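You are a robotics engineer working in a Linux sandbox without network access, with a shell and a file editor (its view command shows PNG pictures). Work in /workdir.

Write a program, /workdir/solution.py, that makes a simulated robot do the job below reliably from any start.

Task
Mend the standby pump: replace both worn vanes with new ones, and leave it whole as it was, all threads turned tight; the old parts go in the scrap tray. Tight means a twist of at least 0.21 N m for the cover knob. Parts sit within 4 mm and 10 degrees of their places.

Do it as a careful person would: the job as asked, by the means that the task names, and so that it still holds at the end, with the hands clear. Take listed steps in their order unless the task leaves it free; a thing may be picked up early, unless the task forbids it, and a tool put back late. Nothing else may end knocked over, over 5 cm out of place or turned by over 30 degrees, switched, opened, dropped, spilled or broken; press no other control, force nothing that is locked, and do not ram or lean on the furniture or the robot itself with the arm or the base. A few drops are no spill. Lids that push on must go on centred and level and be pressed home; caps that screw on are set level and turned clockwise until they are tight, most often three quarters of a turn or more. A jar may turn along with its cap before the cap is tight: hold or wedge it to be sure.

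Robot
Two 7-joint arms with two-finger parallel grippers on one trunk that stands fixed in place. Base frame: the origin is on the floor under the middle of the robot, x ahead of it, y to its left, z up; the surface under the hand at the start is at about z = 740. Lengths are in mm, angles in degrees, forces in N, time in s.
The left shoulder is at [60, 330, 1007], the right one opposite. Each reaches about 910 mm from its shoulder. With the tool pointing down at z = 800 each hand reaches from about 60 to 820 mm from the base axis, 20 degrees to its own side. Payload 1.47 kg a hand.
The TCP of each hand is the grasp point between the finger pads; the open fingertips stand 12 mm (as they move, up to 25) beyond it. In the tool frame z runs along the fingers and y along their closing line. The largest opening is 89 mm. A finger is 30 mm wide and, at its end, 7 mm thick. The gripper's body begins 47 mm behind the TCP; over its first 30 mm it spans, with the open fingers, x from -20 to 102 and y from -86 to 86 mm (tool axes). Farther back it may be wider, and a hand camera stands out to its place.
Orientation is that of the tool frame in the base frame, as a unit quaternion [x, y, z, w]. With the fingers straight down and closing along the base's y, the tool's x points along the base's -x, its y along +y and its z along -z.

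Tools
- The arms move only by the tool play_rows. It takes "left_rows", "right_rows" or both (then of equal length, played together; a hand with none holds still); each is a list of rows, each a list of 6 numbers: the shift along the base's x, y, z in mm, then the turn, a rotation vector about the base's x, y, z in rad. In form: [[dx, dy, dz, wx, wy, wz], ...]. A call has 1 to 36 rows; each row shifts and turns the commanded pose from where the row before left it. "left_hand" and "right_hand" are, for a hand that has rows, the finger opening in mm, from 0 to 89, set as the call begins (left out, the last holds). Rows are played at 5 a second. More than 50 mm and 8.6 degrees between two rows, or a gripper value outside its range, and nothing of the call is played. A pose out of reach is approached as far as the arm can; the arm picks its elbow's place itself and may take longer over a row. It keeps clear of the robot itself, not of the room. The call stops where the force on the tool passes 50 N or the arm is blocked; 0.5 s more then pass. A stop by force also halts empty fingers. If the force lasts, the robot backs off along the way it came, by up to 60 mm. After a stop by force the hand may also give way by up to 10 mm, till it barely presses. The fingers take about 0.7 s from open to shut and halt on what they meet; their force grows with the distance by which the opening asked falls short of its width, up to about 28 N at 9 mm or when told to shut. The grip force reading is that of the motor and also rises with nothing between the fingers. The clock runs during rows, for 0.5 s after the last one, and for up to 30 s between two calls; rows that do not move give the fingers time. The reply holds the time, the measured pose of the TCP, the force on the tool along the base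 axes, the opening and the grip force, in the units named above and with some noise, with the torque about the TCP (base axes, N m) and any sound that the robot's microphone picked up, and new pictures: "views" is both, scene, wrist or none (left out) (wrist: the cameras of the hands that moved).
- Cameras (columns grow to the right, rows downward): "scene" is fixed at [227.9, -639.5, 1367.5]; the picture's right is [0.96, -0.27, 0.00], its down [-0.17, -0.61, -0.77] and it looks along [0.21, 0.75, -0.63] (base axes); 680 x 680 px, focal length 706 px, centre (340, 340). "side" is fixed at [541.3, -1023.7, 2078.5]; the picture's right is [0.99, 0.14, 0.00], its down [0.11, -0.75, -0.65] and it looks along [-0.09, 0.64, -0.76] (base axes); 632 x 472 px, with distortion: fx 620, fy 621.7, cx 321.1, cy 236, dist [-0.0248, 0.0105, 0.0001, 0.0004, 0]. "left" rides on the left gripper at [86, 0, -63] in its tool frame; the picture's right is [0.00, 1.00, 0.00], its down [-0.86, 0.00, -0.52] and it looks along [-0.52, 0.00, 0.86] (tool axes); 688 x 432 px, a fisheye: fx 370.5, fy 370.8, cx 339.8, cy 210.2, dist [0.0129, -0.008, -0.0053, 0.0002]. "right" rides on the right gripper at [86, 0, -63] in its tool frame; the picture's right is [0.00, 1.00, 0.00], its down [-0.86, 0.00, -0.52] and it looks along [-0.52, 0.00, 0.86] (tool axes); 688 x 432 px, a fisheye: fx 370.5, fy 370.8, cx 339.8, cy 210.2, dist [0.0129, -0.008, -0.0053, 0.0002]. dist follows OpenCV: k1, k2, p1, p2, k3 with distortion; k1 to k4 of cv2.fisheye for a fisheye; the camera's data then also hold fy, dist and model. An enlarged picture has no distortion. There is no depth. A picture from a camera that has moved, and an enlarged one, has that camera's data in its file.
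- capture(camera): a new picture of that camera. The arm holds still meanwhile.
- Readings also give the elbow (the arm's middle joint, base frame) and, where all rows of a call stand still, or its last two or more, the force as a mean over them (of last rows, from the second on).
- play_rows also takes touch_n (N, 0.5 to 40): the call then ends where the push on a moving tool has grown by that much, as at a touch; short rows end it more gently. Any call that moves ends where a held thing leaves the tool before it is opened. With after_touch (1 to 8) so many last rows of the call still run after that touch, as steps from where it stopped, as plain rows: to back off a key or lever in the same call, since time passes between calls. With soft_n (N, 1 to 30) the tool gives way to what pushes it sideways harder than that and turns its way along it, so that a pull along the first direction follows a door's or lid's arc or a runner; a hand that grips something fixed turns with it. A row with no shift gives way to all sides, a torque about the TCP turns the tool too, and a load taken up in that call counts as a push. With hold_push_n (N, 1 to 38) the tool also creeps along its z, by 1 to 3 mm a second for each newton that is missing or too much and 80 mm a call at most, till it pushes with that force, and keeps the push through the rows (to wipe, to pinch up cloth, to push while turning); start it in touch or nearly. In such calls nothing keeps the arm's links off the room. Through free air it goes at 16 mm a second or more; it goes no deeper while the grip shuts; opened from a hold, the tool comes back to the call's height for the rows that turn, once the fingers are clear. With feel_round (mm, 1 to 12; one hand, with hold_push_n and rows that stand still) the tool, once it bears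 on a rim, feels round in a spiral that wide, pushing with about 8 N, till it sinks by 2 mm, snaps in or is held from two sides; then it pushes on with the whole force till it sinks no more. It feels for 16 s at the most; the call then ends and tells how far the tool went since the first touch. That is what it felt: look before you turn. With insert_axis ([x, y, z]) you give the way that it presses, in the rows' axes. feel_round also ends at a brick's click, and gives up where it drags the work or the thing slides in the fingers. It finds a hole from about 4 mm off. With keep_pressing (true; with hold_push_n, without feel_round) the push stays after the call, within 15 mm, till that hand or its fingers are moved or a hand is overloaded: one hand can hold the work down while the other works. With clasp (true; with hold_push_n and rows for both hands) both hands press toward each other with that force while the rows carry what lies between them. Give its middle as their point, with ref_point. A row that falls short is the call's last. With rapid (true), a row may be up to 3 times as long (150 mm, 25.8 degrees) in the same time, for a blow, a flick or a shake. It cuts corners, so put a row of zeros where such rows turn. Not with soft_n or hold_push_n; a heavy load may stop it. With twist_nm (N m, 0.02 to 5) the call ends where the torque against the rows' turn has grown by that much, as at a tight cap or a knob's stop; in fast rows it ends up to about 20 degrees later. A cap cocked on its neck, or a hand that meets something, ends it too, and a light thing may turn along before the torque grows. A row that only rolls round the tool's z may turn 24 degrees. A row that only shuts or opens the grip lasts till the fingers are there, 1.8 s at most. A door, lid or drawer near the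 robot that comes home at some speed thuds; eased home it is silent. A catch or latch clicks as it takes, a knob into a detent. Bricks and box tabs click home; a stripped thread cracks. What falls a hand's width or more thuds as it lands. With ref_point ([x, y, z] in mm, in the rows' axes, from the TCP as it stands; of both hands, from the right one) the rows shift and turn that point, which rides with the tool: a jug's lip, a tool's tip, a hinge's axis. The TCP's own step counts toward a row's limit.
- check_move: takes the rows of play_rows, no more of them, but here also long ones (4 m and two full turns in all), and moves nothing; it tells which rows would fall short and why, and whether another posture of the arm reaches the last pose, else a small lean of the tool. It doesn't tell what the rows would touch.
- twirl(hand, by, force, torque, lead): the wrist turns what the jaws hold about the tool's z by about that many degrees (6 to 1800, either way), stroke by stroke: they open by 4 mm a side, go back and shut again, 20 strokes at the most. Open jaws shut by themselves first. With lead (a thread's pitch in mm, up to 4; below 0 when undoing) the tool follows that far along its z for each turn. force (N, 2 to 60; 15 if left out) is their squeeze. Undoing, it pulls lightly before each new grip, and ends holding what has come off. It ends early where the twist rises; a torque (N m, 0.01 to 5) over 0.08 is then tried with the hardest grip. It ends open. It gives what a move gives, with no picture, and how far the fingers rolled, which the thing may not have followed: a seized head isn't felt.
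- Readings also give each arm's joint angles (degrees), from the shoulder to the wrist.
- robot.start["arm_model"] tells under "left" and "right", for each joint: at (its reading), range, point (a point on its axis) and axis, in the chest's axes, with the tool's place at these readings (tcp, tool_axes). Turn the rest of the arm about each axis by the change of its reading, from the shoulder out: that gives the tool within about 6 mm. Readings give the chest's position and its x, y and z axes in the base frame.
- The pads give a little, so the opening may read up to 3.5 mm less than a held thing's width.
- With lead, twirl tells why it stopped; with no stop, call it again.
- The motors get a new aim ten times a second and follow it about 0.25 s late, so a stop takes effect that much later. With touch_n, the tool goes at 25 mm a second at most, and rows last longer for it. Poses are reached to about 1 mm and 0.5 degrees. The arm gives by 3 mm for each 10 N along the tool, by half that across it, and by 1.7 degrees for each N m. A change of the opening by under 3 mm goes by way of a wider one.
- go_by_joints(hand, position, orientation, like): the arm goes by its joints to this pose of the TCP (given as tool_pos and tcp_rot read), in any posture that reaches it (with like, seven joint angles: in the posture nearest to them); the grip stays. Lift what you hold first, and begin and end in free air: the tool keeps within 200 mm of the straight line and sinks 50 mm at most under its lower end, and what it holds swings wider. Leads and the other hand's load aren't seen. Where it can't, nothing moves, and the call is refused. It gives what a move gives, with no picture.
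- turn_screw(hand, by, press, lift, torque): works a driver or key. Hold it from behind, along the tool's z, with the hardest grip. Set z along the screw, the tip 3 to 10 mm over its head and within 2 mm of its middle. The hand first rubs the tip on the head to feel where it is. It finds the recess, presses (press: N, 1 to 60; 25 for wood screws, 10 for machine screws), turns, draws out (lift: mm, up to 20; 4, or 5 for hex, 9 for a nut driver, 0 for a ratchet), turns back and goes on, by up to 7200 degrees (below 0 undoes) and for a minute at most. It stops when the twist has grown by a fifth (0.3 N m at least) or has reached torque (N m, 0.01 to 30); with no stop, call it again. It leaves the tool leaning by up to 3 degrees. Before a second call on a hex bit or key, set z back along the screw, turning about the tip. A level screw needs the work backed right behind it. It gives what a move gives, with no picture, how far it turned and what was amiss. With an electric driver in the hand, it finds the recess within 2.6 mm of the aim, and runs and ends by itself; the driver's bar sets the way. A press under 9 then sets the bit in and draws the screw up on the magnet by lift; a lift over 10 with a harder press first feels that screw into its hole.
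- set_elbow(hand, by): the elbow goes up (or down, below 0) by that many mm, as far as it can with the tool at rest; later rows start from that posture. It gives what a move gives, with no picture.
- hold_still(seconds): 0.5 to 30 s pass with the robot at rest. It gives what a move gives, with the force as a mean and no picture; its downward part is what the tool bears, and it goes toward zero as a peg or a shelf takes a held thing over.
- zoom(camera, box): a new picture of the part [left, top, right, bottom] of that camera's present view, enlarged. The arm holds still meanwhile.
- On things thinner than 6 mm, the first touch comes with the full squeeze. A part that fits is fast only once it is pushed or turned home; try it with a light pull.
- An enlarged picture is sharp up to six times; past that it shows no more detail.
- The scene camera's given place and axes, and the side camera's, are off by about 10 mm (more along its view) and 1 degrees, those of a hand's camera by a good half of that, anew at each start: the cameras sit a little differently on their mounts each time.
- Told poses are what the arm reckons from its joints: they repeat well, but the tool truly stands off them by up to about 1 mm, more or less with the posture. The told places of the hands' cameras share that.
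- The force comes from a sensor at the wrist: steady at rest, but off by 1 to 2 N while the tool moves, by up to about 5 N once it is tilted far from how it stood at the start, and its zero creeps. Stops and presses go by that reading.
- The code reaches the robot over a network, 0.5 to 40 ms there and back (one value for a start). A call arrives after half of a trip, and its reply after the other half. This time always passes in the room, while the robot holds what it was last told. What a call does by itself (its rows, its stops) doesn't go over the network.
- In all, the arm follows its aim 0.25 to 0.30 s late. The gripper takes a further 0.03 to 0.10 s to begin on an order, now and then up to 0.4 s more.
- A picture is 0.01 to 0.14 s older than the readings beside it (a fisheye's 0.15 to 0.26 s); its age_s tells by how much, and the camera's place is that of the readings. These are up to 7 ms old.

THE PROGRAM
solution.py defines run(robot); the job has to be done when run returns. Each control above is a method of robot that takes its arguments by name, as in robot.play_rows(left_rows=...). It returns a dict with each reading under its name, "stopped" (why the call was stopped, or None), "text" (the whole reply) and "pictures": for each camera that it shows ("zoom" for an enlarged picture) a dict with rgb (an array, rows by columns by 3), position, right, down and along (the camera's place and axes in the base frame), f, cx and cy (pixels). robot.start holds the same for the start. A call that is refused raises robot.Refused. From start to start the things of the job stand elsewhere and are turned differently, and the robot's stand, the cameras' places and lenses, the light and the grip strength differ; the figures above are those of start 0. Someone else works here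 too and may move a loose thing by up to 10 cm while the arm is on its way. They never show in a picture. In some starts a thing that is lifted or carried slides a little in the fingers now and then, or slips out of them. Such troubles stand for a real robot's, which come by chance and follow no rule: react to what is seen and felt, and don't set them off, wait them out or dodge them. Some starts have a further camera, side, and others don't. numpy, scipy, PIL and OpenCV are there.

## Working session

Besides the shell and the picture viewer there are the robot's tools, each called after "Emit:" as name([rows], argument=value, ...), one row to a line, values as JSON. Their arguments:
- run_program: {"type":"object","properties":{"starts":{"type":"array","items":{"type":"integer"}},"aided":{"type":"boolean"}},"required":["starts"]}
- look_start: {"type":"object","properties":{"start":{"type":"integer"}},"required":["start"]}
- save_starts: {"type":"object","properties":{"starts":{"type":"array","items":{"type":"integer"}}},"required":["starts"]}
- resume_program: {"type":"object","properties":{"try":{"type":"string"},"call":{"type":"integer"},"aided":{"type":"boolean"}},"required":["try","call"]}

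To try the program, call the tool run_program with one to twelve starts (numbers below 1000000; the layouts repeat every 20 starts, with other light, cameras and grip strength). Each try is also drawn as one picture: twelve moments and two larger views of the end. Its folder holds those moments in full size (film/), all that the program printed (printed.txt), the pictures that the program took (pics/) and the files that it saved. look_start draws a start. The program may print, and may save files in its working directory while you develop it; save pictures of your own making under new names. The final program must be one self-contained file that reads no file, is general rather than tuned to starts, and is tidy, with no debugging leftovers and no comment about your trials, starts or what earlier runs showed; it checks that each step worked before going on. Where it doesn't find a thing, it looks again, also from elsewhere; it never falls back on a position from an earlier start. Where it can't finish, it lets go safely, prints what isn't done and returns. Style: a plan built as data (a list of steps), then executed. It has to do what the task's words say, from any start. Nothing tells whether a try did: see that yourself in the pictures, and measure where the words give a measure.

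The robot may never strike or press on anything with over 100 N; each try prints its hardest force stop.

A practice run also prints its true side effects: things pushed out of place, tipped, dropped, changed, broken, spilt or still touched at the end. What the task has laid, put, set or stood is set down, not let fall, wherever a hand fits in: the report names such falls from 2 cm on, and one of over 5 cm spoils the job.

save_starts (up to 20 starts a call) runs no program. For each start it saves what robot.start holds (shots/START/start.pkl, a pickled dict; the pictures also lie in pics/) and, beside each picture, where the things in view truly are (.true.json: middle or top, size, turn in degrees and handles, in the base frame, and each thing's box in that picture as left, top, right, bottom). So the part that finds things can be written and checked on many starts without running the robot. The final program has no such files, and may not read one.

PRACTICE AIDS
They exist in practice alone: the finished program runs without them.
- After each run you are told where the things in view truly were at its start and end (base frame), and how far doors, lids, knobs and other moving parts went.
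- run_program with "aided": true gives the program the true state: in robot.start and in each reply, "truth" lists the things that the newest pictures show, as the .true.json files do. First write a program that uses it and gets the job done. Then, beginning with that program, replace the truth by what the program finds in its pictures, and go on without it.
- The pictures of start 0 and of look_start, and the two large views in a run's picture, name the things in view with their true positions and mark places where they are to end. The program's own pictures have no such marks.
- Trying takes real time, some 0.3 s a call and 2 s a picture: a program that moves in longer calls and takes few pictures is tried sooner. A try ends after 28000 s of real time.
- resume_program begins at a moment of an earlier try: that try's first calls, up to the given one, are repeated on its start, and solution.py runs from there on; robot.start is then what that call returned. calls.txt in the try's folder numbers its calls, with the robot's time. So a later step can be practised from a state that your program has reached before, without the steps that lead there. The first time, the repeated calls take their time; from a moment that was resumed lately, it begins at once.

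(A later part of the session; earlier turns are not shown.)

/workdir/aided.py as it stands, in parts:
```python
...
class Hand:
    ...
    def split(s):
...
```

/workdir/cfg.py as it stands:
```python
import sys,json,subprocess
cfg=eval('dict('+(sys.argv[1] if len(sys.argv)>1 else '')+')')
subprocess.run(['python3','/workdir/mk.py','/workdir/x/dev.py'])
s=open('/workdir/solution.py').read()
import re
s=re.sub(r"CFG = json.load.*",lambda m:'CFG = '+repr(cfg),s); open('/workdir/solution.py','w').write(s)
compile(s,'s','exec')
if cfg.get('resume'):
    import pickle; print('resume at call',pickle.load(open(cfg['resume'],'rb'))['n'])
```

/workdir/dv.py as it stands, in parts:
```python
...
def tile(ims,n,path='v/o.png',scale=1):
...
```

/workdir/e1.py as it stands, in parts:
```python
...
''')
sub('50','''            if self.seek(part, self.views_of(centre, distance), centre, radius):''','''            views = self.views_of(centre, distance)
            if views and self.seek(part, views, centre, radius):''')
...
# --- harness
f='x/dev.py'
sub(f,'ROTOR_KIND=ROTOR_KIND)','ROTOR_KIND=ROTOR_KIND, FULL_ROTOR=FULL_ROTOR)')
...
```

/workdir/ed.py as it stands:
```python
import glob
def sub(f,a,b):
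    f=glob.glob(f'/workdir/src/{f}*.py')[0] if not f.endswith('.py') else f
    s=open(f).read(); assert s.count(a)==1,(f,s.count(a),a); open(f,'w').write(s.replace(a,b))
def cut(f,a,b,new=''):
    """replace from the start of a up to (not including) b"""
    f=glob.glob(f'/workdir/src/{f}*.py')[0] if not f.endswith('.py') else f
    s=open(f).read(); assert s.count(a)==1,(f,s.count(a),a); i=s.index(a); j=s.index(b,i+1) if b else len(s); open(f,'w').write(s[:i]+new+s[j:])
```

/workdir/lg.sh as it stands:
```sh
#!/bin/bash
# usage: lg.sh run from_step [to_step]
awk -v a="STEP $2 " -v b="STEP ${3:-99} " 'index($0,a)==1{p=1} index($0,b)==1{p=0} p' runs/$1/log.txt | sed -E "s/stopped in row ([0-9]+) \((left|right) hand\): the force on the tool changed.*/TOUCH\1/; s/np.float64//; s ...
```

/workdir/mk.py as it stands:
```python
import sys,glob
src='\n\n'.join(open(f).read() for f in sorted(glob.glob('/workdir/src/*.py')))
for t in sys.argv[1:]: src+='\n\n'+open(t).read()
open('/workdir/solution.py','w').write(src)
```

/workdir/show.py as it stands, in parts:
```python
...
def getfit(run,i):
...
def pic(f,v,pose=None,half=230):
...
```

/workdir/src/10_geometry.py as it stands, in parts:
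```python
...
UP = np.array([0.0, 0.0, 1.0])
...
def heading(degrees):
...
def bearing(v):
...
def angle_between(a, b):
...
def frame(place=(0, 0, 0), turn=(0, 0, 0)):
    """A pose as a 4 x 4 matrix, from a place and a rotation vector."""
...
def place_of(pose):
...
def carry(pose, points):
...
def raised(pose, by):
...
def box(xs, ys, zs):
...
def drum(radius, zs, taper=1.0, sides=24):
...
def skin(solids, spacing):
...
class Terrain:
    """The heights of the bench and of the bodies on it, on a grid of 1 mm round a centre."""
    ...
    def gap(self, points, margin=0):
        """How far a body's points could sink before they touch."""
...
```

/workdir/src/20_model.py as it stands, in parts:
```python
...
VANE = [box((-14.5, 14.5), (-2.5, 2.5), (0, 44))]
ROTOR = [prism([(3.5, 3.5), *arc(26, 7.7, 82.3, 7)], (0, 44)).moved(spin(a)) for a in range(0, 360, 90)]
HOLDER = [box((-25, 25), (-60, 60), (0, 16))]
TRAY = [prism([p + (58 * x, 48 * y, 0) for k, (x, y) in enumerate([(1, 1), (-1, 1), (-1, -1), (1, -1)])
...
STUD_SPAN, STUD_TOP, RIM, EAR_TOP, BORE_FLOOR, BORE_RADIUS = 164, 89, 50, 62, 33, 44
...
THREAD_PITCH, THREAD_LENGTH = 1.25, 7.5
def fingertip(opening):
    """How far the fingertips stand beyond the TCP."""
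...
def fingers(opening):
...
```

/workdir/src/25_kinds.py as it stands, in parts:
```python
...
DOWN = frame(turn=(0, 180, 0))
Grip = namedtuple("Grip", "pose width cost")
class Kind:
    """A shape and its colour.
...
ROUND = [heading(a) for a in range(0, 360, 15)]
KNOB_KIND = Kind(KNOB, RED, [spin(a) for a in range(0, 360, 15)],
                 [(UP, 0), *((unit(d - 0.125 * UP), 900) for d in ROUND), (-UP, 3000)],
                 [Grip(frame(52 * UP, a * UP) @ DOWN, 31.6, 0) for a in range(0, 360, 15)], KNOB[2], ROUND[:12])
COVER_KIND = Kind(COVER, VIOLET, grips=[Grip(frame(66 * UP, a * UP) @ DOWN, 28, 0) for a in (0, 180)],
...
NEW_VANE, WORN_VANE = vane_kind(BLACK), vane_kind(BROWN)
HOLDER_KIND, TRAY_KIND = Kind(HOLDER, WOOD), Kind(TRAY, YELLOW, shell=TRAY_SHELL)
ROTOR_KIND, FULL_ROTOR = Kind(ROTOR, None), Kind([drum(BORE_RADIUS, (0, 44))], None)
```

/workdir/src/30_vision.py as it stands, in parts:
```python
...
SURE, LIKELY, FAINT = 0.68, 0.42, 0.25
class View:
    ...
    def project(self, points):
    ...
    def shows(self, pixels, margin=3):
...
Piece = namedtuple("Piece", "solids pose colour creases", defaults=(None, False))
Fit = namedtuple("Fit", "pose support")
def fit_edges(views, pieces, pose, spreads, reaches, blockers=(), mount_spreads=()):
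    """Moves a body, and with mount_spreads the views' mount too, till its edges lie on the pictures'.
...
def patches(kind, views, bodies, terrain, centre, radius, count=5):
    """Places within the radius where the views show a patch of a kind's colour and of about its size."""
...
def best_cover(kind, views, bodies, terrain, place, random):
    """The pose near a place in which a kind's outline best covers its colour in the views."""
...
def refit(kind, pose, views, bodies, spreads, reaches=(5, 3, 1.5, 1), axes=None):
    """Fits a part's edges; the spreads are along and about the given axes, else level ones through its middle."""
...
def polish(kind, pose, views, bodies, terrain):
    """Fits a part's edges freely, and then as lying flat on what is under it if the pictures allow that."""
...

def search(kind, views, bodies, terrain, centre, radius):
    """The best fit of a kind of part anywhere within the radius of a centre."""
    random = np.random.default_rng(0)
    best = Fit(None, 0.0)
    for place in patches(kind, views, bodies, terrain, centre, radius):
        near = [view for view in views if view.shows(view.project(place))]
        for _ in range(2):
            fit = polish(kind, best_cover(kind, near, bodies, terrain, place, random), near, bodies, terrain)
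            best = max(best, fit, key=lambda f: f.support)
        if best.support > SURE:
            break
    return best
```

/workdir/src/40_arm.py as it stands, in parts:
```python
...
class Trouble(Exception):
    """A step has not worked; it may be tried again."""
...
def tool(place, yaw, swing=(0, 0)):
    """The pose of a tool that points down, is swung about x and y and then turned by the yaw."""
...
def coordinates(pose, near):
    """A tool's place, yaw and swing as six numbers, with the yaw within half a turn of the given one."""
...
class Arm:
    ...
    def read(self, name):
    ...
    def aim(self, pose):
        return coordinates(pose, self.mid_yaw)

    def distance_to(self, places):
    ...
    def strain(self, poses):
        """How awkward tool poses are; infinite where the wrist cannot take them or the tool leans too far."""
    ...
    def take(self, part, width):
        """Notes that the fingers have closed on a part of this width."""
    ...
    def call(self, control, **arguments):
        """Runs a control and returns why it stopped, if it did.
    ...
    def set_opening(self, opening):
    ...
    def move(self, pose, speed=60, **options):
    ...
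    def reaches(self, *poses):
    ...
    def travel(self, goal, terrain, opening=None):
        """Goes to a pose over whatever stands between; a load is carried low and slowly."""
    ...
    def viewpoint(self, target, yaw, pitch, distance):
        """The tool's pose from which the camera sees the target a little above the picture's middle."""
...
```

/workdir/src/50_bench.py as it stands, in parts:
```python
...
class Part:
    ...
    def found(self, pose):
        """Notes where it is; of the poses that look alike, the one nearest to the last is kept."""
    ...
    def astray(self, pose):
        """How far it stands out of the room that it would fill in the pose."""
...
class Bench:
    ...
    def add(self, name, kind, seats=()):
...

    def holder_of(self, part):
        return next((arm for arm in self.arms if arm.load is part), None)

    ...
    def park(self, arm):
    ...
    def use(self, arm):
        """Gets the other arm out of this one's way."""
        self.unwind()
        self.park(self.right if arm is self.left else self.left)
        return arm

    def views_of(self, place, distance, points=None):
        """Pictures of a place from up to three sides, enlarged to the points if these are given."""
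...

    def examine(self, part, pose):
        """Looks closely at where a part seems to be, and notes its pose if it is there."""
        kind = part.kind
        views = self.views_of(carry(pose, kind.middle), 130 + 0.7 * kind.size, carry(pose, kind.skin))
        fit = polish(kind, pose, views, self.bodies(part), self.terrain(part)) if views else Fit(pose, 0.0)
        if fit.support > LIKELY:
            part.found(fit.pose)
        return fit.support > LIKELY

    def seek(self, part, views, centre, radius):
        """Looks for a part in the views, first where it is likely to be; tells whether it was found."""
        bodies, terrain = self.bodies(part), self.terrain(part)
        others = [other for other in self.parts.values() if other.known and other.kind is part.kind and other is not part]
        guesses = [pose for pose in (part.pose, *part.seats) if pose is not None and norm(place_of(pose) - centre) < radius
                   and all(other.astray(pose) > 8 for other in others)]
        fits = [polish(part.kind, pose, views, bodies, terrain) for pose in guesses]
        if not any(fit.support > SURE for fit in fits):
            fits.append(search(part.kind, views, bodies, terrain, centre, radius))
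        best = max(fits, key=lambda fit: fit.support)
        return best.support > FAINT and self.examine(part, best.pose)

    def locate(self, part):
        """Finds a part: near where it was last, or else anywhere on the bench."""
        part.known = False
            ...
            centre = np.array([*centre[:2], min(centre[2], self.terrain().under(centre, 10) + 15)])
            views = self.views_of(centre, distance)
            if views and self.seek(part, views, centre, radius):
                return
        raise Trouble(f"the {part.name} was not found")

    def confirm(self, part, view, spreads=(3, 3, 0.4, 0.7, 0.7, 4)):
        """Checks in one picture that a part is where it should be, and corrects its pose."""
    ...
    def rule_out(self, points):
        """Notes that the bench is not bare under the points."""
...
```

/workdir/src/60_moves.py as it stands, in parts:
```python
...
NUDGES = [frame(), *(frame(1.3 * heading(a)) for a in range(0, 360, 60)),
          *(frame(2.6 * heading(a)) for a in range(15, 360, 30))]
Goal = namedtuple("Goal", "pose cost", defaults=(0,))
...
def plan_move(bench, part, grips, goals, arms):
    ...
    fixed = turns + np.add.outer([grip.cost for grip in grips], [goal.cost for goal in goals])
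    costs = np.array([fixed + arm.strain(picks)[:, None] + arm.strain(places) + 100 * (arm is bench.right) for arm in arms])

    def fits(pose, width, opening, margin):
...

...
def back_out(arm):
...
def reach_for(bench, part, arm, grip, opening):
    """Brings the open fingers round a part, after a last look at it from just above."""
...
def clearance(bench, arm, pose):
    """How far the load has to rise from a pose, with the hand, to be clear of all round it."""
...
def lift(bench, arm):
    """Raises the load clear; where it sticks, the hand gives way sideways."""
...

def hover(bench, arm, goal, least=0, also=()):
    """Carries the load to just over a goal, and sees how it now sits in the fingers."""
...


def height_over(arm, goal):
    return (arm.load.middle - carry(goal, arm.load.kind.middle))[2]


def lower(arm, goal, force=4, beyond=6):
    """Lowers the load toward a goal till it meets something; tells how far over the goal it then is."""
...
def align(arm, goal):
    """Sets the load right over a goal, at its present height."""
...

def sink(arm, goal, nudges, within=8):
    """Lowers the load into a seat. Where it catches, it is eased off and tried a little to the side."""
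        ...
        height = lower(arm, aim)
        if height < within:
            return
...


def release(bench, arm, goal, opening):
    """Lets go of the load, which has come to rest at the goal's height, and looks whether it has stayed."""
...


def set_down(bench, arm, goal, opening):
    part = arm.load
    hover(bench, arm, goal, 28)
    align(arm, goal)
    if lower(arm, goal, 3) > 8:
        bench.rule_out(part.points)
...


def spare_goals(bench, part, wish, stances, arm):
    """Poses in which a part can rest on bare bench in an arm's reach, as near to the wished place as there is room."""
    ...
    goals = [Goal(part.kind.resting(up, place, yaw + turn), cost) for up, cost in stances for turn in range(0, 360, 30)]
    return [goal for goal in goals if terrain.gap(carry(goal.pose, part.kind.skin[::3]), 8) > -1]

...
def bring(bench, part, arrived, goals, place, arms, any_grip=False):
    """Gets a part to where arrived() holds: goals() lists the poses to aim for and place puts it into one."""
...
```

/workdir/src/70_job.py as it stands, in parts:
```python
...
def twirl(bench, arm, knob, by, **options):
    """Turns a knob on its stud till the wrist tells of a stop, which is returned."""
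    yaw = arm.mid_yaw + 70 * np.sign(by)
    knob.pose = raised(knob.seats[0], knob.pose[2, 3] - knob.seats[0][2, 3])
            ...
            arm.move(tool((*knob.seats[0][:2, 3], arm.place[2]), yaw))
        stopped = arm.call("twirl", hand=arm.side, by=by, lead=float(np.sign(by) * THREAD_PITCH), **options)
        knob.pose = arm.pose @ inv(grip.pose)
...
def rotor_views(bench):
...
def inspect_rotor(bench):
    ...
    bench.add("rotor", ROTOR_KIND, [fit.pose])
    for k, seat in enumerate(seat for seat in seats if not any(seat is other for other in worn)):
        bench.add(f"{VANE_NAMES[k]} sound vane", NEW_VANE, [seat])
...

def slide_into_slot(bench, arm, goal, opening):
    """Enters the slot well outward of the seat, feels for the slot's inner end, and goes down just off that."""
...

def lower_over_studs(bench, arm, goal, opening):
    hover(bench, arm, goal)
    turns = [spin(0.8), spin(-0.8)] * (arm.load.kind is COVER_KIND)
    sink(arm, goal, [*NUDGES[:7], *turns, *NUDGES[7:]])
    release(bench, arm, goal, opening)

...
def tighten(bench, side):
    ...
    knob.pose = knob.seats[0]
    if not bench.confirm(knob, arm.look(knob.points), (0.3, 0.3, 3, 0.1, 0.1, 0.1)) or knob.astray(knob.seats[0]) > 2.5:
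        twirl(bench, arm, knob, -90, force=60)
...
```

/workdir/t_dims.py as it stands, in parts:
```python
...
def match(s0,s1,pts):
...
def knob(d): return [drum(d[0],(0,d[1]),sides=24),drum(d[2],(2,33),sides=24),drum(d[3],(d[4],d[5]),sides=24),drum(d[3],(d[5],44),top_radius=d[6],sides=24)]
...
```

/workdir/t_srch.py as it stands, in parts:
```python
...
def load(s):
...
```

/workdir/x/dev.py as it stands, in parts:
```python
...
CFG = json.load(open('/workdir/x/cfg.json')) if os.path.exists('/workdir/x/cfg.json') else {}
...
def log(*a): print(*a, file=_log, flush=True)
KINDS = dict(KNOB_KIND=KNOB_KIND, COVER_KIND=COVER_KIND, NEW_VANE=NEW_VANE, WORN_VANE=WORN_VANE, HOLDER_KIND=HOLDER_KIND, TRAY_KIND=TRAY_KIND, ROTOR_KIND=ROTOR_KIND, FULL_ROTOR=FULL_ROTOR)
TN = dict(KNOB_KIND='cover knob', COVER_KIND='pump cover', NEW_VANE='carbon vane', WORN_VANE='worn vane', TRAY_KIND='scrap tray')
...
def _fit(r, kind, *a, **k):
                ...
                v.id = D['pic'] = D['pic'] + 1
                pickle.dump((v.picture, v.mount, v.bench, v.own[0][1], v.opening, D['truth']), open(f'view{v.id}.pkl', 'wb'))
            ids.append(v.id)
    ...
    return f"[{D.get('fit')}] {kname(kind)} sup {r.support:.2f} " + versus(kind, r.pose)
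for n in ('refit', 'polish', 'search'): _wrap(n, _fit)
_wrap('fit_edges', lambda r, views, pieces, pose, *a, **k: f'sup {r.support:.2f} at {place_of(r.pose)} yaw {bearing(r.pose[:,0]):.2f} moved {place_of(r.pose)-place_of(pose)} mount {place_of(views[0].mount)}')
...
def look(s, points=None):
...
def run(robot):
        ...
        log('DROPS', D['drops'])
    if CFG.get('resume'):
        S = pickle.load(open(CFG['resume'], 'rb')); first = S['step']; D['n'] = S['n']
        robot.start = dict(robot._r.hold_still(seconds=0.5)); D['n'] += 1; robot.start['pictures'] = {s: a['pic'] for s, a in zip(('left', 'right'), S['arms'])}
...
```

```bash
cd /workdir && cat > e2.py <<'EOF'
from ed import *
sub('20','''HOLDER = [''','''SLOT_END = [box((-27.5, -15.5), (-3.5, 3.5), (0, 44))]
HOLDER = [''')
sub('25','ROTOR_KIND, FULL_ROTOR = Kind(ROTOR, None), Kind([drum(BORE_RADIUS, (0, 44))], None)',
 'ROTOR_KIND, FULL_ROTOR, SLOT_END_KIND = (Kind(solids, None) for solids in (ROTOR, [drum(BORE_RADIUS, (0, 44))], SLOT_END))')
cut('30','def search(',None,'''def search(kind, views, bodies, terrain, centre, radius):
    """Fits of a kind of part within the radius of a centre, the likeliest places first."""
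    random = np.random.default_rng(0)
    for place in patches(kind, views, bodies, terrain, centre, radius):
        near = [view for view in views if view.shows(view.project(place))]
        for _ in range(2):
            yield polish(kind, best_cover(kind, near, bodies, terrain, place, random), near, bodies, terrain)


def best_of(fits):
    """The first sure one of the fits, or else the best."""
    best = Fit(None, 0.0)
    for fit in fits:
        best = max(best, fit, key=lambda f: f.support)
        if best.support > SURE:
            break
    return best
''')
# arm
sub('40','''        return coordinates(pose, self.mid_yaw)
''','''        """The state to aim for to get to a pose: by a small turn if one will do, else within the wrist's range."""
        near = coordinates(pose, self.aimed[3])
        return near if abs(near[3] - self.aimed[3]) < 10 else coordinates(pose, self.mid_yaw)
''')
# bench
sub('50','''    def holder_of(self, part):''','''    def other(self, arm):
        return self.right if arm is self.left else self.left

    def holder_of(self, part):''')
sub('50','self.park(self.right if arm is self.left else self.left)','self.park(self.other(arm))')
sub('50','''    def examine(''','''    def side_views(self, arm, points):
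        """A picture of an arm's load from the other hand, as nearly along the closing line as that hand gets; or none."""
        other, terrain = self.other(arm), self.terrain()
        for way in sorted(-arm.sign * np.arange(60, 121, 15), key=lambda a: -abs(heading(a) @ arm.pose[:3, 1])):
            pose = other.viewpoint(arm.load.middle, way + 180, -25, 370)
            if terrain.gap(carry(pose, other.points()), 20) > 25 and other.reaches(pose):
                other.travel(pose, terrain)
                view = other.look(points)
                view.own.append((fingers(arm.opening), arm.pose))
                self.park(other)
                return [view]
        return []

    def examine(''')
cut('50','''        others = [other for other''','    def locate(','''        others = [other for other in self.parts.values() if other.known and other.kind is part.kind and other is not part]
        guesses = [pose for pose in (part.pose, *part.seats) if pose is not None and norm(place_of(pose) - centre) < radius]
        fits = itertools.chain((polish(part.kind, pose, views, bodies, terrain) for pose in guesses),
                               search(part.kind, views, bodies, terrain, centre, radius))
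        best = best_of(fit for fit in fits if all(other.astray(fit.pose) > 4 for other in others))
        return best.support > FAINT and self.examine(part, best.pose)

''')
# moves
sub('60','''    costs = np.array([fixed + arm.strain(picks)[:, None] + arm.strain(places) + 100 * (arm is bench.right) for arm in arms])
''','''    costs = np.array([fixed + arm.strain(places) + (0 if held else arm.strain(picks)[:, None]) + 100 * (arm is not arms[0])
                      for arm in arms])
''')
cut('60','def hover(','def height_over','''def hover(bench, arm, goal, least=0):
    """Carries the load to just over a goal."""
    arm.travel(raised(goal, max(clearance(bench, arm, goal), least)) @ inv(arm.hold), bench.terrain())


def gauge_load(bench, arm, views=None):
    """Sees how the load now sits in the fingers, in which it may have slid."""
    part = arm.load
    views = views or [arm.look(part.points)]
    pinch = arm.pose @ frame((0, 0, fingertip(arm.width) - 8))
    spreads = (1.5, 0.5, 2, 0.6, 3, 1.5) if len(views) == 1 else (3, 1, 3, 0.6, 6, 0.4)
    slid = (frame(slide * pinch[:3, 2]) @ part.pose for slide in (0, 4, 8))
    fits = [refit(part.kind, pose, views, bench.bodies(), spreads, axes=pinch) for pose in slid]
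    fit = fits[np.argmax([fit.support - 0.03 * k for k, fit in enumerate(fits)])]
    if fit.support > FAINT:
        part.pose = fit.pose
        arm.take(part, arm.width)


''')
sub('60','''    hover(bench, arm, goal, 28)
''','''    hover(bench, arm, goal, 28)
    gauge_load(bench, arm)
''')
sub('60','part.kind.skin[::3]), 8) > -1]','part.kind.skin[::3]), 14) > -1]')
sub('60','def sink(arm, goal, nudges, within=8):','def sink(arm, goal, nudges):')
sub('60','        if height < within:','        if height < 6:')
cut('60','def release(','def spare_goals','''def release(arm, goal, opening):
    """Lets go of the load, which has come to rest at the goal's height."""
    arm.load.pose = raised(arm.load.pose, -height_over(arm, goal))
    arm.load = None
    arm.set_opening(opening)
    back_out(arm)


def leave(bench, arm, goal, opening):
    """Lets go of the load, and looks whether it has stayed."""
    part = arm.load
    release(arm, goal, opening)
    bench.confirm(part, arm.look(part.points), (2, 2, 1.5, 1.5, 1.5, 3))


def set_down(bench, arm, goal, opening):
    part = arm.load
    hover(bench, arm, goal, 28)
    gauge_load(bench, arm)
    align(arm, goal)
    if lower(arm, goal, 3, 14) > 10:
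        bench.rule_out(part.points)
        lift(bench, arm)
        raise Trouble(f"something is in the way under the {part.name}")
    leave(bench, arm, goal, opening)


''')
# job
cut('70','    yaw = arm.mid_yaw + 70','        stopped = arm.call("twirl"','''    yaw = arm.mid_yaw + 120 * np.sign(by)
    knob.pose = raised(knob.seats[0], knob.pose[2, 3] - knob.seats[0][2, 3])
    grip = KNOB_KIND.grips[0]._replace(pose=frame(KNOB_GRIP * UP, (yaw - bearing(knob.pose[:, 0])) * UP) @ DOWN)
    reach_for(bench, knob, arm, grip, 48)
    lowest = place_of(knob.seats[0]) + KNOB_GRIP * UP
    for _ in range(6):
        for _ in range(2):
            arm.move(tool(lowest + np.clip(arm.place[2] - lowest[2], 0, THREAD_LENGTH) * UP, yaw))
''')
sub('25','[Grip(frame(52 * UP, a * UP)','[Grip(frame(KNOB_GRIP * UP, a * UP)')
sub('25','KNOB_KIND = Kind(','KNOB_GRIP = 52\nKNOB_KIND = Kind(')
sub('70','''    for k, seat in enumerate(seat for seat in seats if not''','''    for k, seat in enumerate(seats):
        bench.add(f"end of slot {k}", SLOT_END_KIND, [seat])
    for k, seat in enumerate(seat for seat in seats if not''')
cut('70','def slide_into_slot(','def lower_over_studs','''def lower_into_slot(bench, arm, goal, opening):
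    """The hand's own camera sees the held vane edge on, so the other hand looks too; both views are pinned on the rotor."""
    vane, rotor = arm.load, bench.parts["rotor"]
    hover(bench, arm, goal)
    points = np.vstack([vane.points, rotor.points])
    views = [arm.look(points), *bench.side_views(arm, points)]
    for view in views:
        fit = fit_edges([view], [Piece(ROTOR, frame(), None, True)], rotor.pose, (2, 2, 2, 0.01, 0.01, 0.01), (4, 2.5, 1.5, 1),
                        [*bench.bodies(rotor), (VANE, vane.pose)])
        if fit.support > FAINT:
            view.mount = inv(view.told) @ rotor.pose @ inv(fit.pose) @ view.pose
    gauge_load(bench, arm, views)
    outward = np.sign(goal[:3, 0] @ (place_of(goal) - place_of(rotor.pose)))
    steps = [(1, 0), (-1, 0), (0, 0.9), (0, -0.9), (2, 0), (-2, 0), (1.5, 1.5), (1.5, -1.5)]
    sink(arm, goal @ frame((0.4 * outward, 0, 0)), [frame((along * outward, across, 0)) for along, across in steps])
    release(arm, goal, opening)
    vane.known = bench.examine(vane, goal)


def fit_vane(bench, name):
    vane = bench.parts[name]
    seat = vane.seats[0]
    goals = [Goal(seat @ twin, 200 * bool(k)) for k, twin in enumerate(NEW_VANE.twins)]
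    bring(bench, vane, lambda: vane.astray(seat) < 3.5, lambda: goals, lower_into_slot, [bench.left])


def check_rotor(bench):
    """Sees that a black vane is down in each of the four slots, and refits any that is not."""
    views = rotor_views(bench)
    vanes = [part for part in bench.parts.values() if part.kind is NEW_VANE]
    for vane in vanes:
        fit = refit(NEW_VANE, vane.seats[0], views, bench.bodies(vane), (2, 2, 2, 2, 2, 2), (3, 1.5, 1))
        vane.pose, vane.known = fit.pose, fit.support > LIKELY
    for vane in vanes:
        fit_vane(bench, vane.name)


''')
sub('70','''    hover(bench, arm, goal)
    turns =''','''    hover(bench, arm, goal)
    gauge_load(bench, arm)
    turns =''')
sub('70','''*NUDGES[7:]])
    release(bench, arm, goal, opening)''','''*NUDGES[7:]])
    leave(bench, arm, goal, opening)''')
sub('70','(0.3, 0.3, 3, 0.1, 0.1, 0.1)) or knob.astray(knob.seats[0]) > 2.5','(1, 1, 3, 0.1, 0.1, 0.1)) or knob.astray(knob.seats[0]) > 3.5')
f='x/dev.py'
sub(f,'FULL_ROTOR=FULL_ROTOR)','FULL_ROTOR=FULL_ROTOR, SLOT_END_KIND=SLOT_END_KIND)')
sub(f,"for n in ('refit', 'polish', 'search')","for n in ('refit', 'polish')")
sub(f,"pickle.dump((v.picture, v.mount, v.bench, v.own[0][1], v.opening, D['truth'])","pickle.dump((v.picture, v.mount, v.bench, v.own[0][1], v.opening, D['truth'])")
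sub(f,"""    if CFG.get('resume'):
        S = pickle.load(open(CFG['resume'], 'rb'))""","""    if CFG.get('resume'):
        S = pickle.load(open(CFG['resume'], 'rb'))""")
EOF
python3 e2.py && cat > t_stuck.py <<'EOF'
from show import *
run='022_start12'
f=getfit(run,57); views=f['views']; bodies=f['bodies']; seat=f['first']
seats=[p for s,p in bodies if s is NEW_VANE.shell]+[seat]
bodies=bodies+[(SLOT_END,s) for s in seats]; T=Terrain(place_of(bodies[0][1]),bodies)
t=time.time(); ims=[]
r=polish(NEW_VANE,seat,views,bodies,T); print('guess',r.support,carry(r.pose,NEW_VANE.middle))
for r in search(NEW_VANE,views,bodies,T,place_of(seat),100):
    print('%.2f'%r.support,carry(r.pose,NEW_VANE.middle),angle_between(r.pose[:3,2],UP),time.time()-t)
    if len(ims)<6: ims+=[pic(dict(f,bodies=bodies),v,r.pose) for v in views]
print([t for t in f['truth'] if 'carbon' in t['name']][:4])
tile(ims,3,scale=.75)
for run,i in (('022_start0',16),('022_start0',29),('022_start0',40),('022_start0',23),('022_start0',42),('022_start12',56)):
    f=getfit(run,i); b=f['bodies']+[(SLOT_END,p) for s,p in f['bodies']+[(VANE,f['first'])] if s is VANE and p[2,3]>765 and p[2,3]<780]
    r=refit(f['kind'],f['first'],f['views'],b,(3,3,.4,.7,.7,4)); print(run,i,f['support'],r.support)
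EOF
python3 t_stuck.py
```

```text
guess 0.4941329633307097 [445.8  127.2  799.96]
0.80 [446.11 127.99 808.3 ] 164.44285648008082 1.3598675727844238
0.77 [446.07 127.94 808.26] 15.491167305947252 2.279240369796753
0.14 [503.01 142.04 783.38] 69.41568940844401 3.3156261444091797
0.27 [500.08 135.71 784.58] 118.93956556346566 4.221223592758179
0.14 [502.82 144.28 777.36] 66.86046858515213 5.149317502975464
0.06 [503.87 162.19 771.14] 91.78996041321574 6.061719179153442
0.32 [505.85  54.8  760.68] 49.174182066226436 6.996404647827148
0.11 [504.17  57.69 756.65] 63.82178396356762 7.936579465866089
0.27 [505.57  56.41 761.61] 50.196722801859195 8.847460746765137
0.29 [506.76  56.48 762.77] 53.4007777861261 9.684279680252075
[{'name': 'carbon vane', 'centre': [487.0, 88.0, 795.0], 'size': [29.0, 5.0, 44.0], 'yaw': -45.0, 'tilt': 0, 'foot_top_z': [773.0, 817.0]}, {'name': 'carbon vane', 'centre': [447.0, 128.0, 809.0], 'size': [29.0, 5.0, 44.0], 'yaw': 135.0, 'tilt': 16, 'foot_top_z': [784.0, 834.0]}, {'name': 'carbon vane', 'centre': [453.0, 88.0, 795.0], 'size': [29.0, 5.0, 44.0], 'yaw': -135.0, 'tilt': 0, 'foot_top_z': [773.0, 817.0]}, {'name': 'carbon vane', 'centre': [491.0, 127.0, 795.0], 'size': [29.0, 5.0, 44.0], 'yaw': 46.0, 'tilt': 0, 'foot_top_z': [773.0, 817.0]}]
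022_start0 16 0.4101968855482864 0.9239974581834042
022_start0 29 0.4561207809591529 0.9473726215237089
022_start0 40 0.43919289832034425 0.8764477941122922
022_start0 23 0.7033529988294659 0.6765662511730501
022_start0 42 0.5495990101420645 0.6206626083698754
022_start12 56 0.6743864058902972 0.7424850288039527
```

View /workdir/v/o.png

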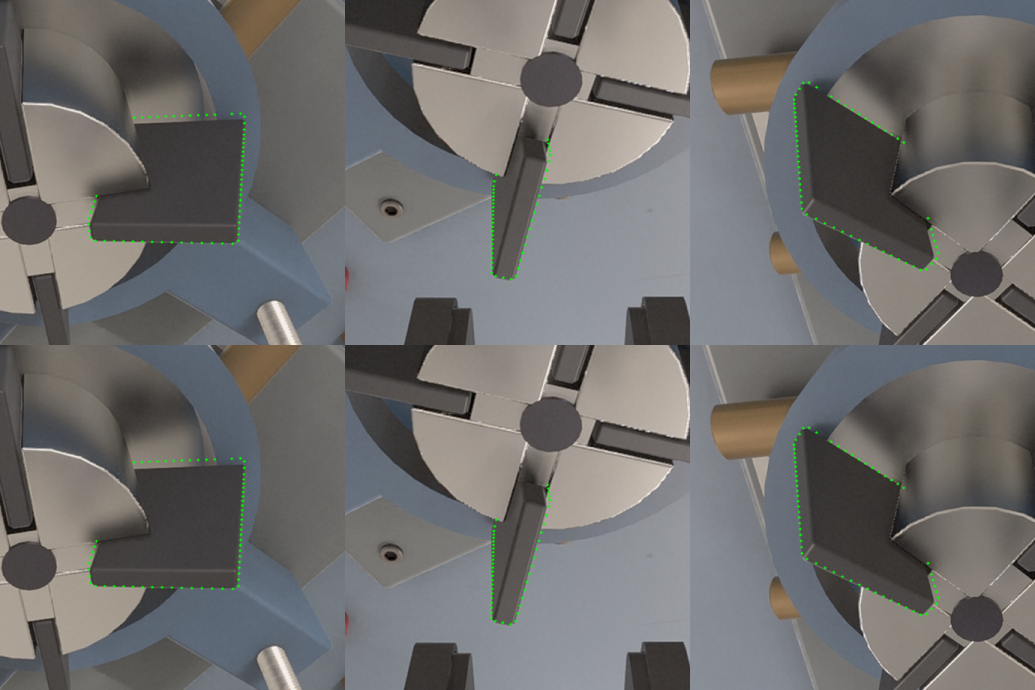

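```bash
cd /workdir && cat > e3.py <<'EOF'
from ed import *
cut('30','def best_of(',None,'''def best_of(fits):
    """The first sure one of the fits, or else the best; a later one has to be clearly better."""
    best = Fit(None, -1.0)
    for fit in fits:
        if fit.support > best.support + 0.04:
            best = fit
        if best.support > SURE:
            break
    return best
''')
cut('50','    def examine(','    def locate(','''    def best_fit(self, part, views, guesses, centre, radius):
        """Where the views show a part: at one of the guesses or within the radius, but not in the place of its like."""
        if not views:
            return best_of([])
        bodies, terrain = self.bodies(part), self.terrain(part)
        others = [other for other in self.parts.values() if other.known and other.kind is part.kind and other is not part]
        fits = itertools.chain((polish(part.kind, pose, views, bodies, terrain) for pose in guesses),
                               search(part.kind, views, bodies, terrain, centre, radius))
        return best_of(fit for fit in fits if all(other.astray(fit.pose) > 4 for other in others))

    def examine(self, part, pose):
        """Looks closely at where a part seems to be, and notes its pose if it is there."""
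        middle = carry(pose, part.kind.middle)
        views = self.views_of(middle, 130 + 0.7 * part.kind.size, carry(pose, part.kind.skin))
        fit = self.best_fit(part, views, [pose], middle, 20)
        if fit.support > LIKELY:
            part.found(fit.pose)
        return fit.support > LIKELY

    def seek(self, part, views, centre, radius):
        """Looks for a part in the views, first where it is likely to be; tells whether it was found."""
        guesses = [pose for pose in (part.pose, *part.seats) if pose is not None and norm(place_of(pose) - centre) < radius]
        fit = self.best_fit(part, views, guesses, centre, radius)
        return fit.support > FAINT and self.examine(part, fit.pose)

''')
sub('50','''            views = self.views_of(centre, distance)
            if views and self.seek(part, views, centre, radius):''','''            if self.seek(part, self.views_of(centre, distance), centre, radius):''')
f='x/dev.py'
sub(f,"S = pickle.load(open(CFG['resume'], 'rb')); first","S = pickle.load(open(min(CFG['resume'], key=lambda c: abs(c[1] - robot.start['time']))[0], 'rb')); first")
s=open('cfg.py').read()
s=s.replace("subprocess.run(","""if cfg.get('resume'):
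    import pickle,re
    out=[]
    for a in cfg['resume'].split():
        run,k=a.split(':'); p=f'/workdir/runs/{run}/state{k}.pkl'; n=pickle.load(open(p,'rb'))['n']
        line=next(l for l in open(f'/workdir/runs/{run}/calls.txt') if re.match(rf'\\s*{n}\\b',l))
        print(run,'call',n,'|',line[:90].strip()); out.append((p,float(re.search(r'(\\d+\\.\\d+)',line).group(1))))
    cfg['resume']=out
subprocess.run(""")
s=s[:s.rindex("if cfg.get('resume')")]
open('cfg.py','w').write(s)
EOF
python3 e3.py; head -5 runs/022_start12/calls.txt | cut -c1-150; python3 cfg.py "tries=3,until=16,resume='022_start12:9 022_start5:9'"
```

```text
1 0.1 s capture
2 0.2 s capture
3 0.2 s capture
4 0.2 s capture
5 2.7 s play_rows
022_start12 call 133 | 133 579.2 s capture
022_start5 call 139 | 139 599.2 s zoom
```

Emit:
resume_program(try="022_start12", call=133, aided=true)

```text
start 12: the program ran to its end; ended at 879 s after 182 calls; force stops 0; side effects: none; picture: runs/023_start12/film.png
truly, at the start (base frame, mm): pump cover middle [470.0, 110.0, 821.0], turned -90.0 degrees; carbon vane middle [460.0, 360.0, 762.0], turned 0.0 degrees; carbon vane middle [460.0, 300.0, 762.0], turned 0.0 degrees; cover knob middle [470.0, 192.0, 824.0], turned -90.0 degrees; cover knob middle [470.0, 28.0, 824.0], turned -90.0 degrees; scrap tray top [435.0, -71.0, 744.0], turned 2.0 degrees; scrap tray middle [435.0, -71.0, 752.0], turned 2.0 degrees; tin middle [350.0, -320.0, 749.0], turned -115.0 degrees; loupe middle [440.0, -325.0, 749.0], turned -90.0 degrees; tin middle [530.0, -315.0, 749.0], turned -81.0 degrees
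truly, at the end (base frame, mm): pump cover middle [470.0, 110.0, 821.0], turned -90.0 degrees; carbon vane middle [487.0, 88.0, 795.0], turned -45.0 degrees; carbon vane middle [447.0, 128.0, 795.0], turned 136.0 degrees; carbon vane middle [453.0, 88.0, 795.0], turned -135.0 degrees; carbon vane middle [491.0, 127.0, 795.0], turned 46.0 degrees; cover knob middle [395.0, 255.0, 762.0], turned -90.0 degrees; cover knob middle [542.0, -33.0, 762.0], turned 178.0 degrees; worn vane middle [459.0, -68.0, 746.0], turned -176.0 degrees; worn vane middle [412.0, -72.0, 746.0], turned -177.0 degrees; scrap tray top [436.0, -71.0, 744.0], turned 2.0 degrees; scrap tray middle [436.0, -71.0, 752.0], turned 2.0 degrees; leaflet middle [802.0, 83.0, 873.0], turned -88.0 degrees; tin middle [350.0, -320.0, 749.0], turned -115.0 degrees; loupe middle [440.0, -325.0, 749.0], turned -90.0 degrees; tin middle [530.0, -315.0, 749.0], turned -81.0 degrees
trouble lay the first worn vane in the scrap tray the first worn vane slipped out of the left hand
done
```

```bash
cd /workdir && W=200 ./lg.sh 023_start12 9 15 | grep -v "^ #.* 3 [lr] " | sed -E 's/ J\[[^]]*\]//; s/ F\[[^]]*\]//' | grep -v "^ #.* 17 [lr] "
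```

```text
STEP 9 find the worn vanes call 134 real 0s
 #136 t586.0 24 l [467.7 98.5 901.7 264.9 -0.1 -7.8] op42.4 
 fit_edges sup 0.77 at [469.5 105.7 773.4] yaw 45.69 moved [0.2 -0.1 0.4] mount [-0.7 -0.6 16.7]
STEP 10 lay the first worn vane in the scrap tray call 143 real 24s
 plan_move first worn vane 16x24 -> left w5 o20 c0 pick [499.5 136.5 822.4 45.7 0 0] place [447.8 -60.5 790.9 181.9 20. 0.]
 #146 t597.5 6 l [499.4 136.7 858.3 45.5 -0.2 0.1] op20.4 {'left_hand': 20} 
 refit [1] WORN_VANE sup 0.85 at [491.2 126.6 795.4] tilt 0.0 yaw 45.7 | err [-0.8 -0.4 0.4] true tilt 0 yaw 45.0
 #149 t601.9 12 l [499.4 134.7 822.7 45.5 -0.2 0.1] op20.4 {'touch_n': 3} 
 #150 t603.4 4 l [499.5 134.9 822.7 45.5 -0.2 0.1] op5.2 {'left_hand': 0} 
 #151 t606.5 14 l [499.6 134.9 869.5 45.5 -0.2 0.1] op0.0 {'touch_n': 12} stopped in row 12 (left hand): the held thing left the tool; the commanded pose is now 
TROUBLE the first worn vane slipped out of the left hand
 #153 t608.9 7 l [473.4 114.6 958.6 35. 0.1 -7.7] op0.0 
 polish [2] WORN_VANE sup 0.21 at [488.2 125.6 839.4] tilt 0.0 yaw 45.2 | err [-2.8 -0.4 44.4] true tilt 0 yaw 45.0
 polish [3] WORN_VANE sup 0.76 at [490. 126.6 794.6] tilt 1.7 yaw 46.1 | err [-1. 0.6 -0.4] true tilt 0 yaw 45.0
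 #162 t619.4 5 l [489.8 124.2 884.3 265. -0.1 -8.2] op0.0 
 polish [4] WORN_VANE sup 0.74 at [489.7 127.4 794.4] tilt 3.5 yaw 44.9 | err [-1.3 1.4 -0.6] true tilt 0 yaw 45.0
 plan_move first worn vane 16x24 -> left w5 o20 c210 pick [504.4 139.8 821.2 44.9 3.5 0.3] place [440.8 -60.7 790.9 181.9 20. 0.]
 #172 t630.3 6 l [505.8 138.5 857.3 44.8 3.6 0.3] op19.9 {'left_hand': 20} 
 refit [5] WORN_VANE sup 0.88 at [490.2 127.2 794.4] tilt 3.5 yaw 45.2 | err [-0.8 1.2 -0.6] true tilt 0 yaw 45.0
 #175 t634.7 12 l [504.5 139.6 821.7 45.3 3.6 0.3] op19.9 {'touch_n': 3} 
 #176 t636.2 4 l [505.3 139.2 822.2 45.3 3.1 0.2] op5.2 {'left_hand': 0} 
 #177 t639.7 14 l [504.7 139.3 877.6 45.3 3.2 0.2] op4.8 {'touch_n': 12} 
 #178 t645.6 26 l [440.7 -59.3 823.5 181.6 19.9 -0.1] op4.8 
 refit [6] TRAY_KIND sup 0.94 at [434.5 -70.7 752.6] tilt 0.0 yaw 2.1 | err [-0.5 0.3 0.6] true tilt 0 yaw 2.0
 #181 t650.0 15 l [440.2 -60.6 790.5 182.1 19.6 0] op4.8 {'touch_n': 3} TOUCH13
 #182 t651.7 4 l [440.2 -60.6 790.5 182.1 19.6 0] op26.0 {'left_hand': 26} 
 #183 t653.5 6 l [439.5 -47.9 824.6 182.1 19.6 0] op26.0 
 polish [7] WORN_VANE sup 0.33 at [457.8 -69.9 760.8] tilt 19.1 yaw -177.1 | err [-1.2 -1.9 14.8] true tilt 90 yaw -176.0
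 polish [8] WORN_VANE sup 0.87 at [458.2 -67.2 745.9] tilt 89.9 yaw 4.1 | err [-0.8 0.8 -0.1] true tilt 90 yaw -176.0
 #194 t668.8 5 l [460.2 -65.3 835.6 35.2 0 -8.1] op26.0 
 polish [9] WORN_VANE sup 0.81 at [457.4 -68. 747.3] tilt 90.0 yaw 4.1 | err [-1.6 0 1.3] true tilt 90 yaw -176.0
STEP 11 lay the second worn vane in the scrap tray call 201 real 165s
 plan_move second worn vane 16x24 -> left w5 o20 c0 pick [438.5 135.9 822.4 135.7 0 0.] place [397.9 -81.2 791. 182.1 -20. 0.]
 #204 t683.0 22 l [438.1 135.7 858.3 135.3 0 0] op19.9 {'left_hand': 20} 
 refit [10] WORN_VANE sup 0.99 at [448.3 126.7 795.4] tilt 0.0 yaw 135.5 | err [0.3 -0.3 0.4] true tilt 0 yaw 135.0
 #207 t687.4 12 l [439.2 134.5 822.7 135.3 0 0] op19.9 {'touch_n': 3} 
 #208 t688.9 4 l [439.4 134.7 822.7 135.4 -0.1 0] op4.8 {'left_hand': 0} 
 #209 t692.4 14 l [439.7 134.6 877.8 135.3 0 0] op4.8 {'touch_n': 12} 
 #210 t697.1 20 l [397.6 -82.3 823. 181.9 -20.2 0.1] op4.8 
 refit [11] TRAY_KIND sup 0.97 at [436.8 -71.2 752.6] tilt 0.0 yaw 1.8 | err [0.8 -0.2 0.6] true tilt 0 yaw 2.0
 #213 t701.5 15 l [399.9 -82.8 791.2 181.9 -20.3 0.1] op4.8 {'touch_n': 3} TOUCH13
 #214 t703.0 4 l [399.9 -82.8 791.2 181.9 -20.2 0.1] op26.0 {'left_hand': 26} 
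 #215 t704.8 6 l [400.1 -94.7 824.4 181.9 -20.2 0.1] op26.0 
 polish [12] WORN_VANE sup 0.54 at [410.1 -70.6 768.4] tilt 21.6 yaw -176.6 | err [-1.9 1.4 22.4] true tilt 90 yaw -177.0
 polish [13] WORN_VANE sup 0.91 at [410.7 -71.6 745.6] tilt 89.6 yaw 3.3 | err [-1.3 0.4 -0.4] true tilt 90 yaw -177.0
 #226 t719.9 5 l [412.3 -69.7 834.9 35.2 -0.2 -8.] op26.0 
 polish [14] WORN_VANE sup 0.84 at [410.9 -72.2 746.5] tilt 89.5 yaw 2.9 | err [-1.1 -0.2 0.5] true tilt 90 yaw -177.0
STEP 12 fit the first new vane call 233 real 244s
 plan_move first new vane 16x4 -> left w5 o20 c0 pick [471.1 300.4 788. 1.3 0 0] place [499.5 136.5 822.4 45.7 0 0]
 #236 t736.5 36 l [467.8 283.2 837.3 13.3 -0.2 -0.3] op19.9 {'left_hand': 20} 
 #237 t737.8 4 l [470.1 299.4 823.2 1.3 0 -0.2] op19.9 {'left_hand': 20} 
 refit [15] NEW_VANE sup 0.86 at [459.9 300. 761.] tilt 0.0 yaw 0.6 | err [-0.1 0 -1.] true tilt 0 yaw 0.0
 #240 t741.9 11 l [472.3 299.9 788.2 0.8 0 -0.2] op19.9 {'touch_n': 3} 
 #241 t743.4 4 l [472.3 299.9 788.1 0.8 0 -0.2] op5.2 {'left_hand': 0} 
 #242 t745.7 8 l [472.1 299.5 815.9 0.8 0 -0.2] op4.8 {'touch_n': 12} 
 #243 t750.0 18 l [499.6 136. 877.5 45.8 -0.2 -0.3] op4.8 
 #246 t754.3 18 r [582.2 -29.4 1066. -240.1 -0.1 -25.2] op47.2 
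 #248 t758.6 18 r [279.4 -469.9 1067.6 -240.3 0. 0] op47.2 
 fit_edges sup 0.94 at [469. 104.9 776.7] yaw 45.69 moved [-0.5 -0.7 3.3] mount [-0.7 -0.6 16.7]
 fit_edges sup 0.75 at [469.7 104.5 772.8] yaw 45.69 moved [0.2 -1.2 -0.6] mount [-0.8 3.8 1.3]
 refit [16] NEW_VANE sup 0.73 at [491.2 127.8 852.9] tilt 0.6 yaw 45.6 | err [0.2 0.8 1.9] true tilt 0 yaw 46.0
 refit [17] NEW_VANE sup 0.73 at [491.3 127.9 847.8] tilt 1.7 yaw 45.6 | err [0.3 0.9 -3.2] true tilt 0 yaw 46.0
 refit [18] NEW_VANE sup 0.63 at [491.2 127.6 839.] tilt 0.5 yaw 45.6 | err [0.2 0.6 -12.] true tilt 0 yaw 46.0
 #250 t764.9 24 l [499.4 136.1 821.4 45.9 -0.1 -0.7] op4.8 {'touch_n': 4} TOUCH21
 #251 t766.4 4 l [499.4 136.1 821.4 45.9 -0.1 -0.8] op19.9 {'left_hand': 20} 
 #252 t768.1 6 l [499.1 135.7 857. 45.8 -0.1 -0.8] op19.9 
 #254 t770.1 6 l [492.7 129.2 885.7 35.1 0.2 -8.] op19.9 
 polish [19] NEW_VANE sup 0.63 at [489.7 127.6 795.9] tilt 2.0 yaw 47.8 | err [-1.3 0.6 0.9] true tilt 0 yaw 46.0
 polish [20] NEW_VANE sup 0.33 at [494. 129.5 783.5] tilt 27.6 yaw -86.4 | err [3. 2.5 -11.5] true tilt 0 yaw 46.0
 polish [21] NEW_VANE sup 0.59 at [494. 126.3 782.7] tilt 161.8 yaw 82.4 | err [3. -0.7 -12.3] true tilt 0 yaw 46.0
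STEP 13 fit the second new vane call 261 real 326s
 plan_move second new vane 16x4 -> left w5 o20 c0 pick [471.1 360.2 788.3 -0.3 0 0] place [438.5 135.9 822.4 135.7 0 0.]
 #264 t788.7 36 l [470.3 359.5 824. -0.5 0 0.2] op19.9 {'left_hand': 20} 
 #265 t789.7 2 l [470.2 359.2 823.9 -0.3 0.1 0.1] op19.9 {'left_hand': 20} 
 refit [22] NEW_VANE sup 0.90 at [458.9 360.8 761.3] tilt 0.1 yaw 1.1 | err [-1.1 0.8 -0.7] true tilt 0 yaw 0.0
 #268 t793.7 11 l [471.3 361.1 788. 1.1 0.1 0.1] op19.9 {'touch_n': 3} 
 #269 t795.3 4 l [471.3 361.1 788. 1.1 0.1 0.1] op4.8 {'left_hand': 0} 
 #270 t797.5 8 l [471.1 361.2 815.8 1.1 0.1 0.1] op4.8 {'touch_n': 12} 
 #271 t803.0 23 l [438.4 136. 877.2 135.7 0.2 -0.2] op4.8 
 #274 t807.0 16 r [355.6 -29.1 1066.4 -300. 0.2 -24.9] op47.2 
 #276 t810.9 16 r [280.4 -470.4 1067.2 -300.2 -0.3 0.] op47.2 
 fit_edges sup 0.94 at [470.7 106. 776.5] yaw 45.69 moved [1.2 0.3 3.1] mount [-0.7 -0.6 16.7]
 fit_edges sup 0.74 at [468.5 105.4 772.8] yaw 45.69 moved [-1. -0.3 -0.6] mount [-0.8 3.8 1.3]
 refit [23] NEW_VANE sup 0.68 at [445.6 127.8 850.6] tilt 2.5 yaw 135.6 | err [-0.4 -0.2 1.6] true tilt 3 yaw 136.0
 refit [24] NEW_VANE sup 0.69 at [445.6 127.8 850.5] tilt 2.3 yaw 135.5 | err [-0.4 -0.2 1.5] true tilt 3 yaw 136.0
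 refit [25] NEW_VANE sup 0.61 at [445.2 128.1 841.2] tilt 3.0 yaw 135.6 | err [-0.8 0.1 -7.8] true tilt 3 yaw 136.0
 #278 t816.9 23 l [438.7 136.9 823.1 135.7 0.3 2.3] op4.8 {'touch_n': 4} TOUCH21
 #279 t818.4 4 l [438.7 136.9 823.1 135.7 0.3 2.3] op19.9 {'left_hand': 20} 
 #280 t820.1 6 l [438. 137.5 859.1 135.8 0.3 2.3] op19.9 
 #281 t822.1 6 l [438.6 138.2 924.8 135.8 0.3 2.3] op19.9 
 #282 t825.4 go_by_joints l [438.5 138.7 924.8 136. 0.5 2.4] op19.9 {'position': [438.6, 138.2, 924.8], 'orientation': [0.926, -0.376, 0.018, 0.01], 'like': [
 #284 t829.6 18 l [450.2 128.7 885.4 35. 0 -8.2] op19.9 
 polish [26] NEW_VANE sup 0.59 at [446.8 127.6 794.7] tilt 0.7 yaw 134.7 | err [-0.2 -0.4 -0.3] true tilt 0 yaw 136.0
 polish [27] NEW_VANE sup 0.49 at [440.6 130. 785.4] tilt 146.3 yaw -92.3 | err [-6.4 2. -9.6] true tilt 0 yaw 136.0
 polish [28] NEW_VANE sup 0.46 at [440.8 130.1 785.4] tilt 146.1 yaw 88.2 | err [-6.2 2.1 -9.6] true tilt 0 yaw 136.0
STEP 14 check the four vanes call 291 real 417s
 #293 t841.0 4 l [468.5 99.3 901.7 264.9 -0.2 -8.] op19.9 
 refit [29] NEW_VANE sup 0.61 at [489.8 127.3 795.6] tilt 0.2 yaw 45.3 | err [-1.2 0.3 0.6] true tilt 0 yaw 46.0
 refit [30] NEW_VANE sup 0.57 at [446.8 127.2 796.] tilt 0.9 yaw 134.9 | err [-0.2 -0.8 1.] true tilt 0 yaw 136.0
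 refit [31] NEW_VANE sup 0.69 at [453.2 89.5 796.5] tilt 0.1 yaw -134.7 | err [0.2 1.5 1.5] true tilt 0 yaw -135.0
 refit [32] NEW_VANE sup 0.68 at [485.8 89.5 796.7] tilt 0.4 yaw -43.5 | err [-1.2 1.5 1.7] true tilt 0 yaw -45.0
```

```bash
cd /workdir && python3 show.py 023_start12:19,21,26,16
```

```text
(no output)
```

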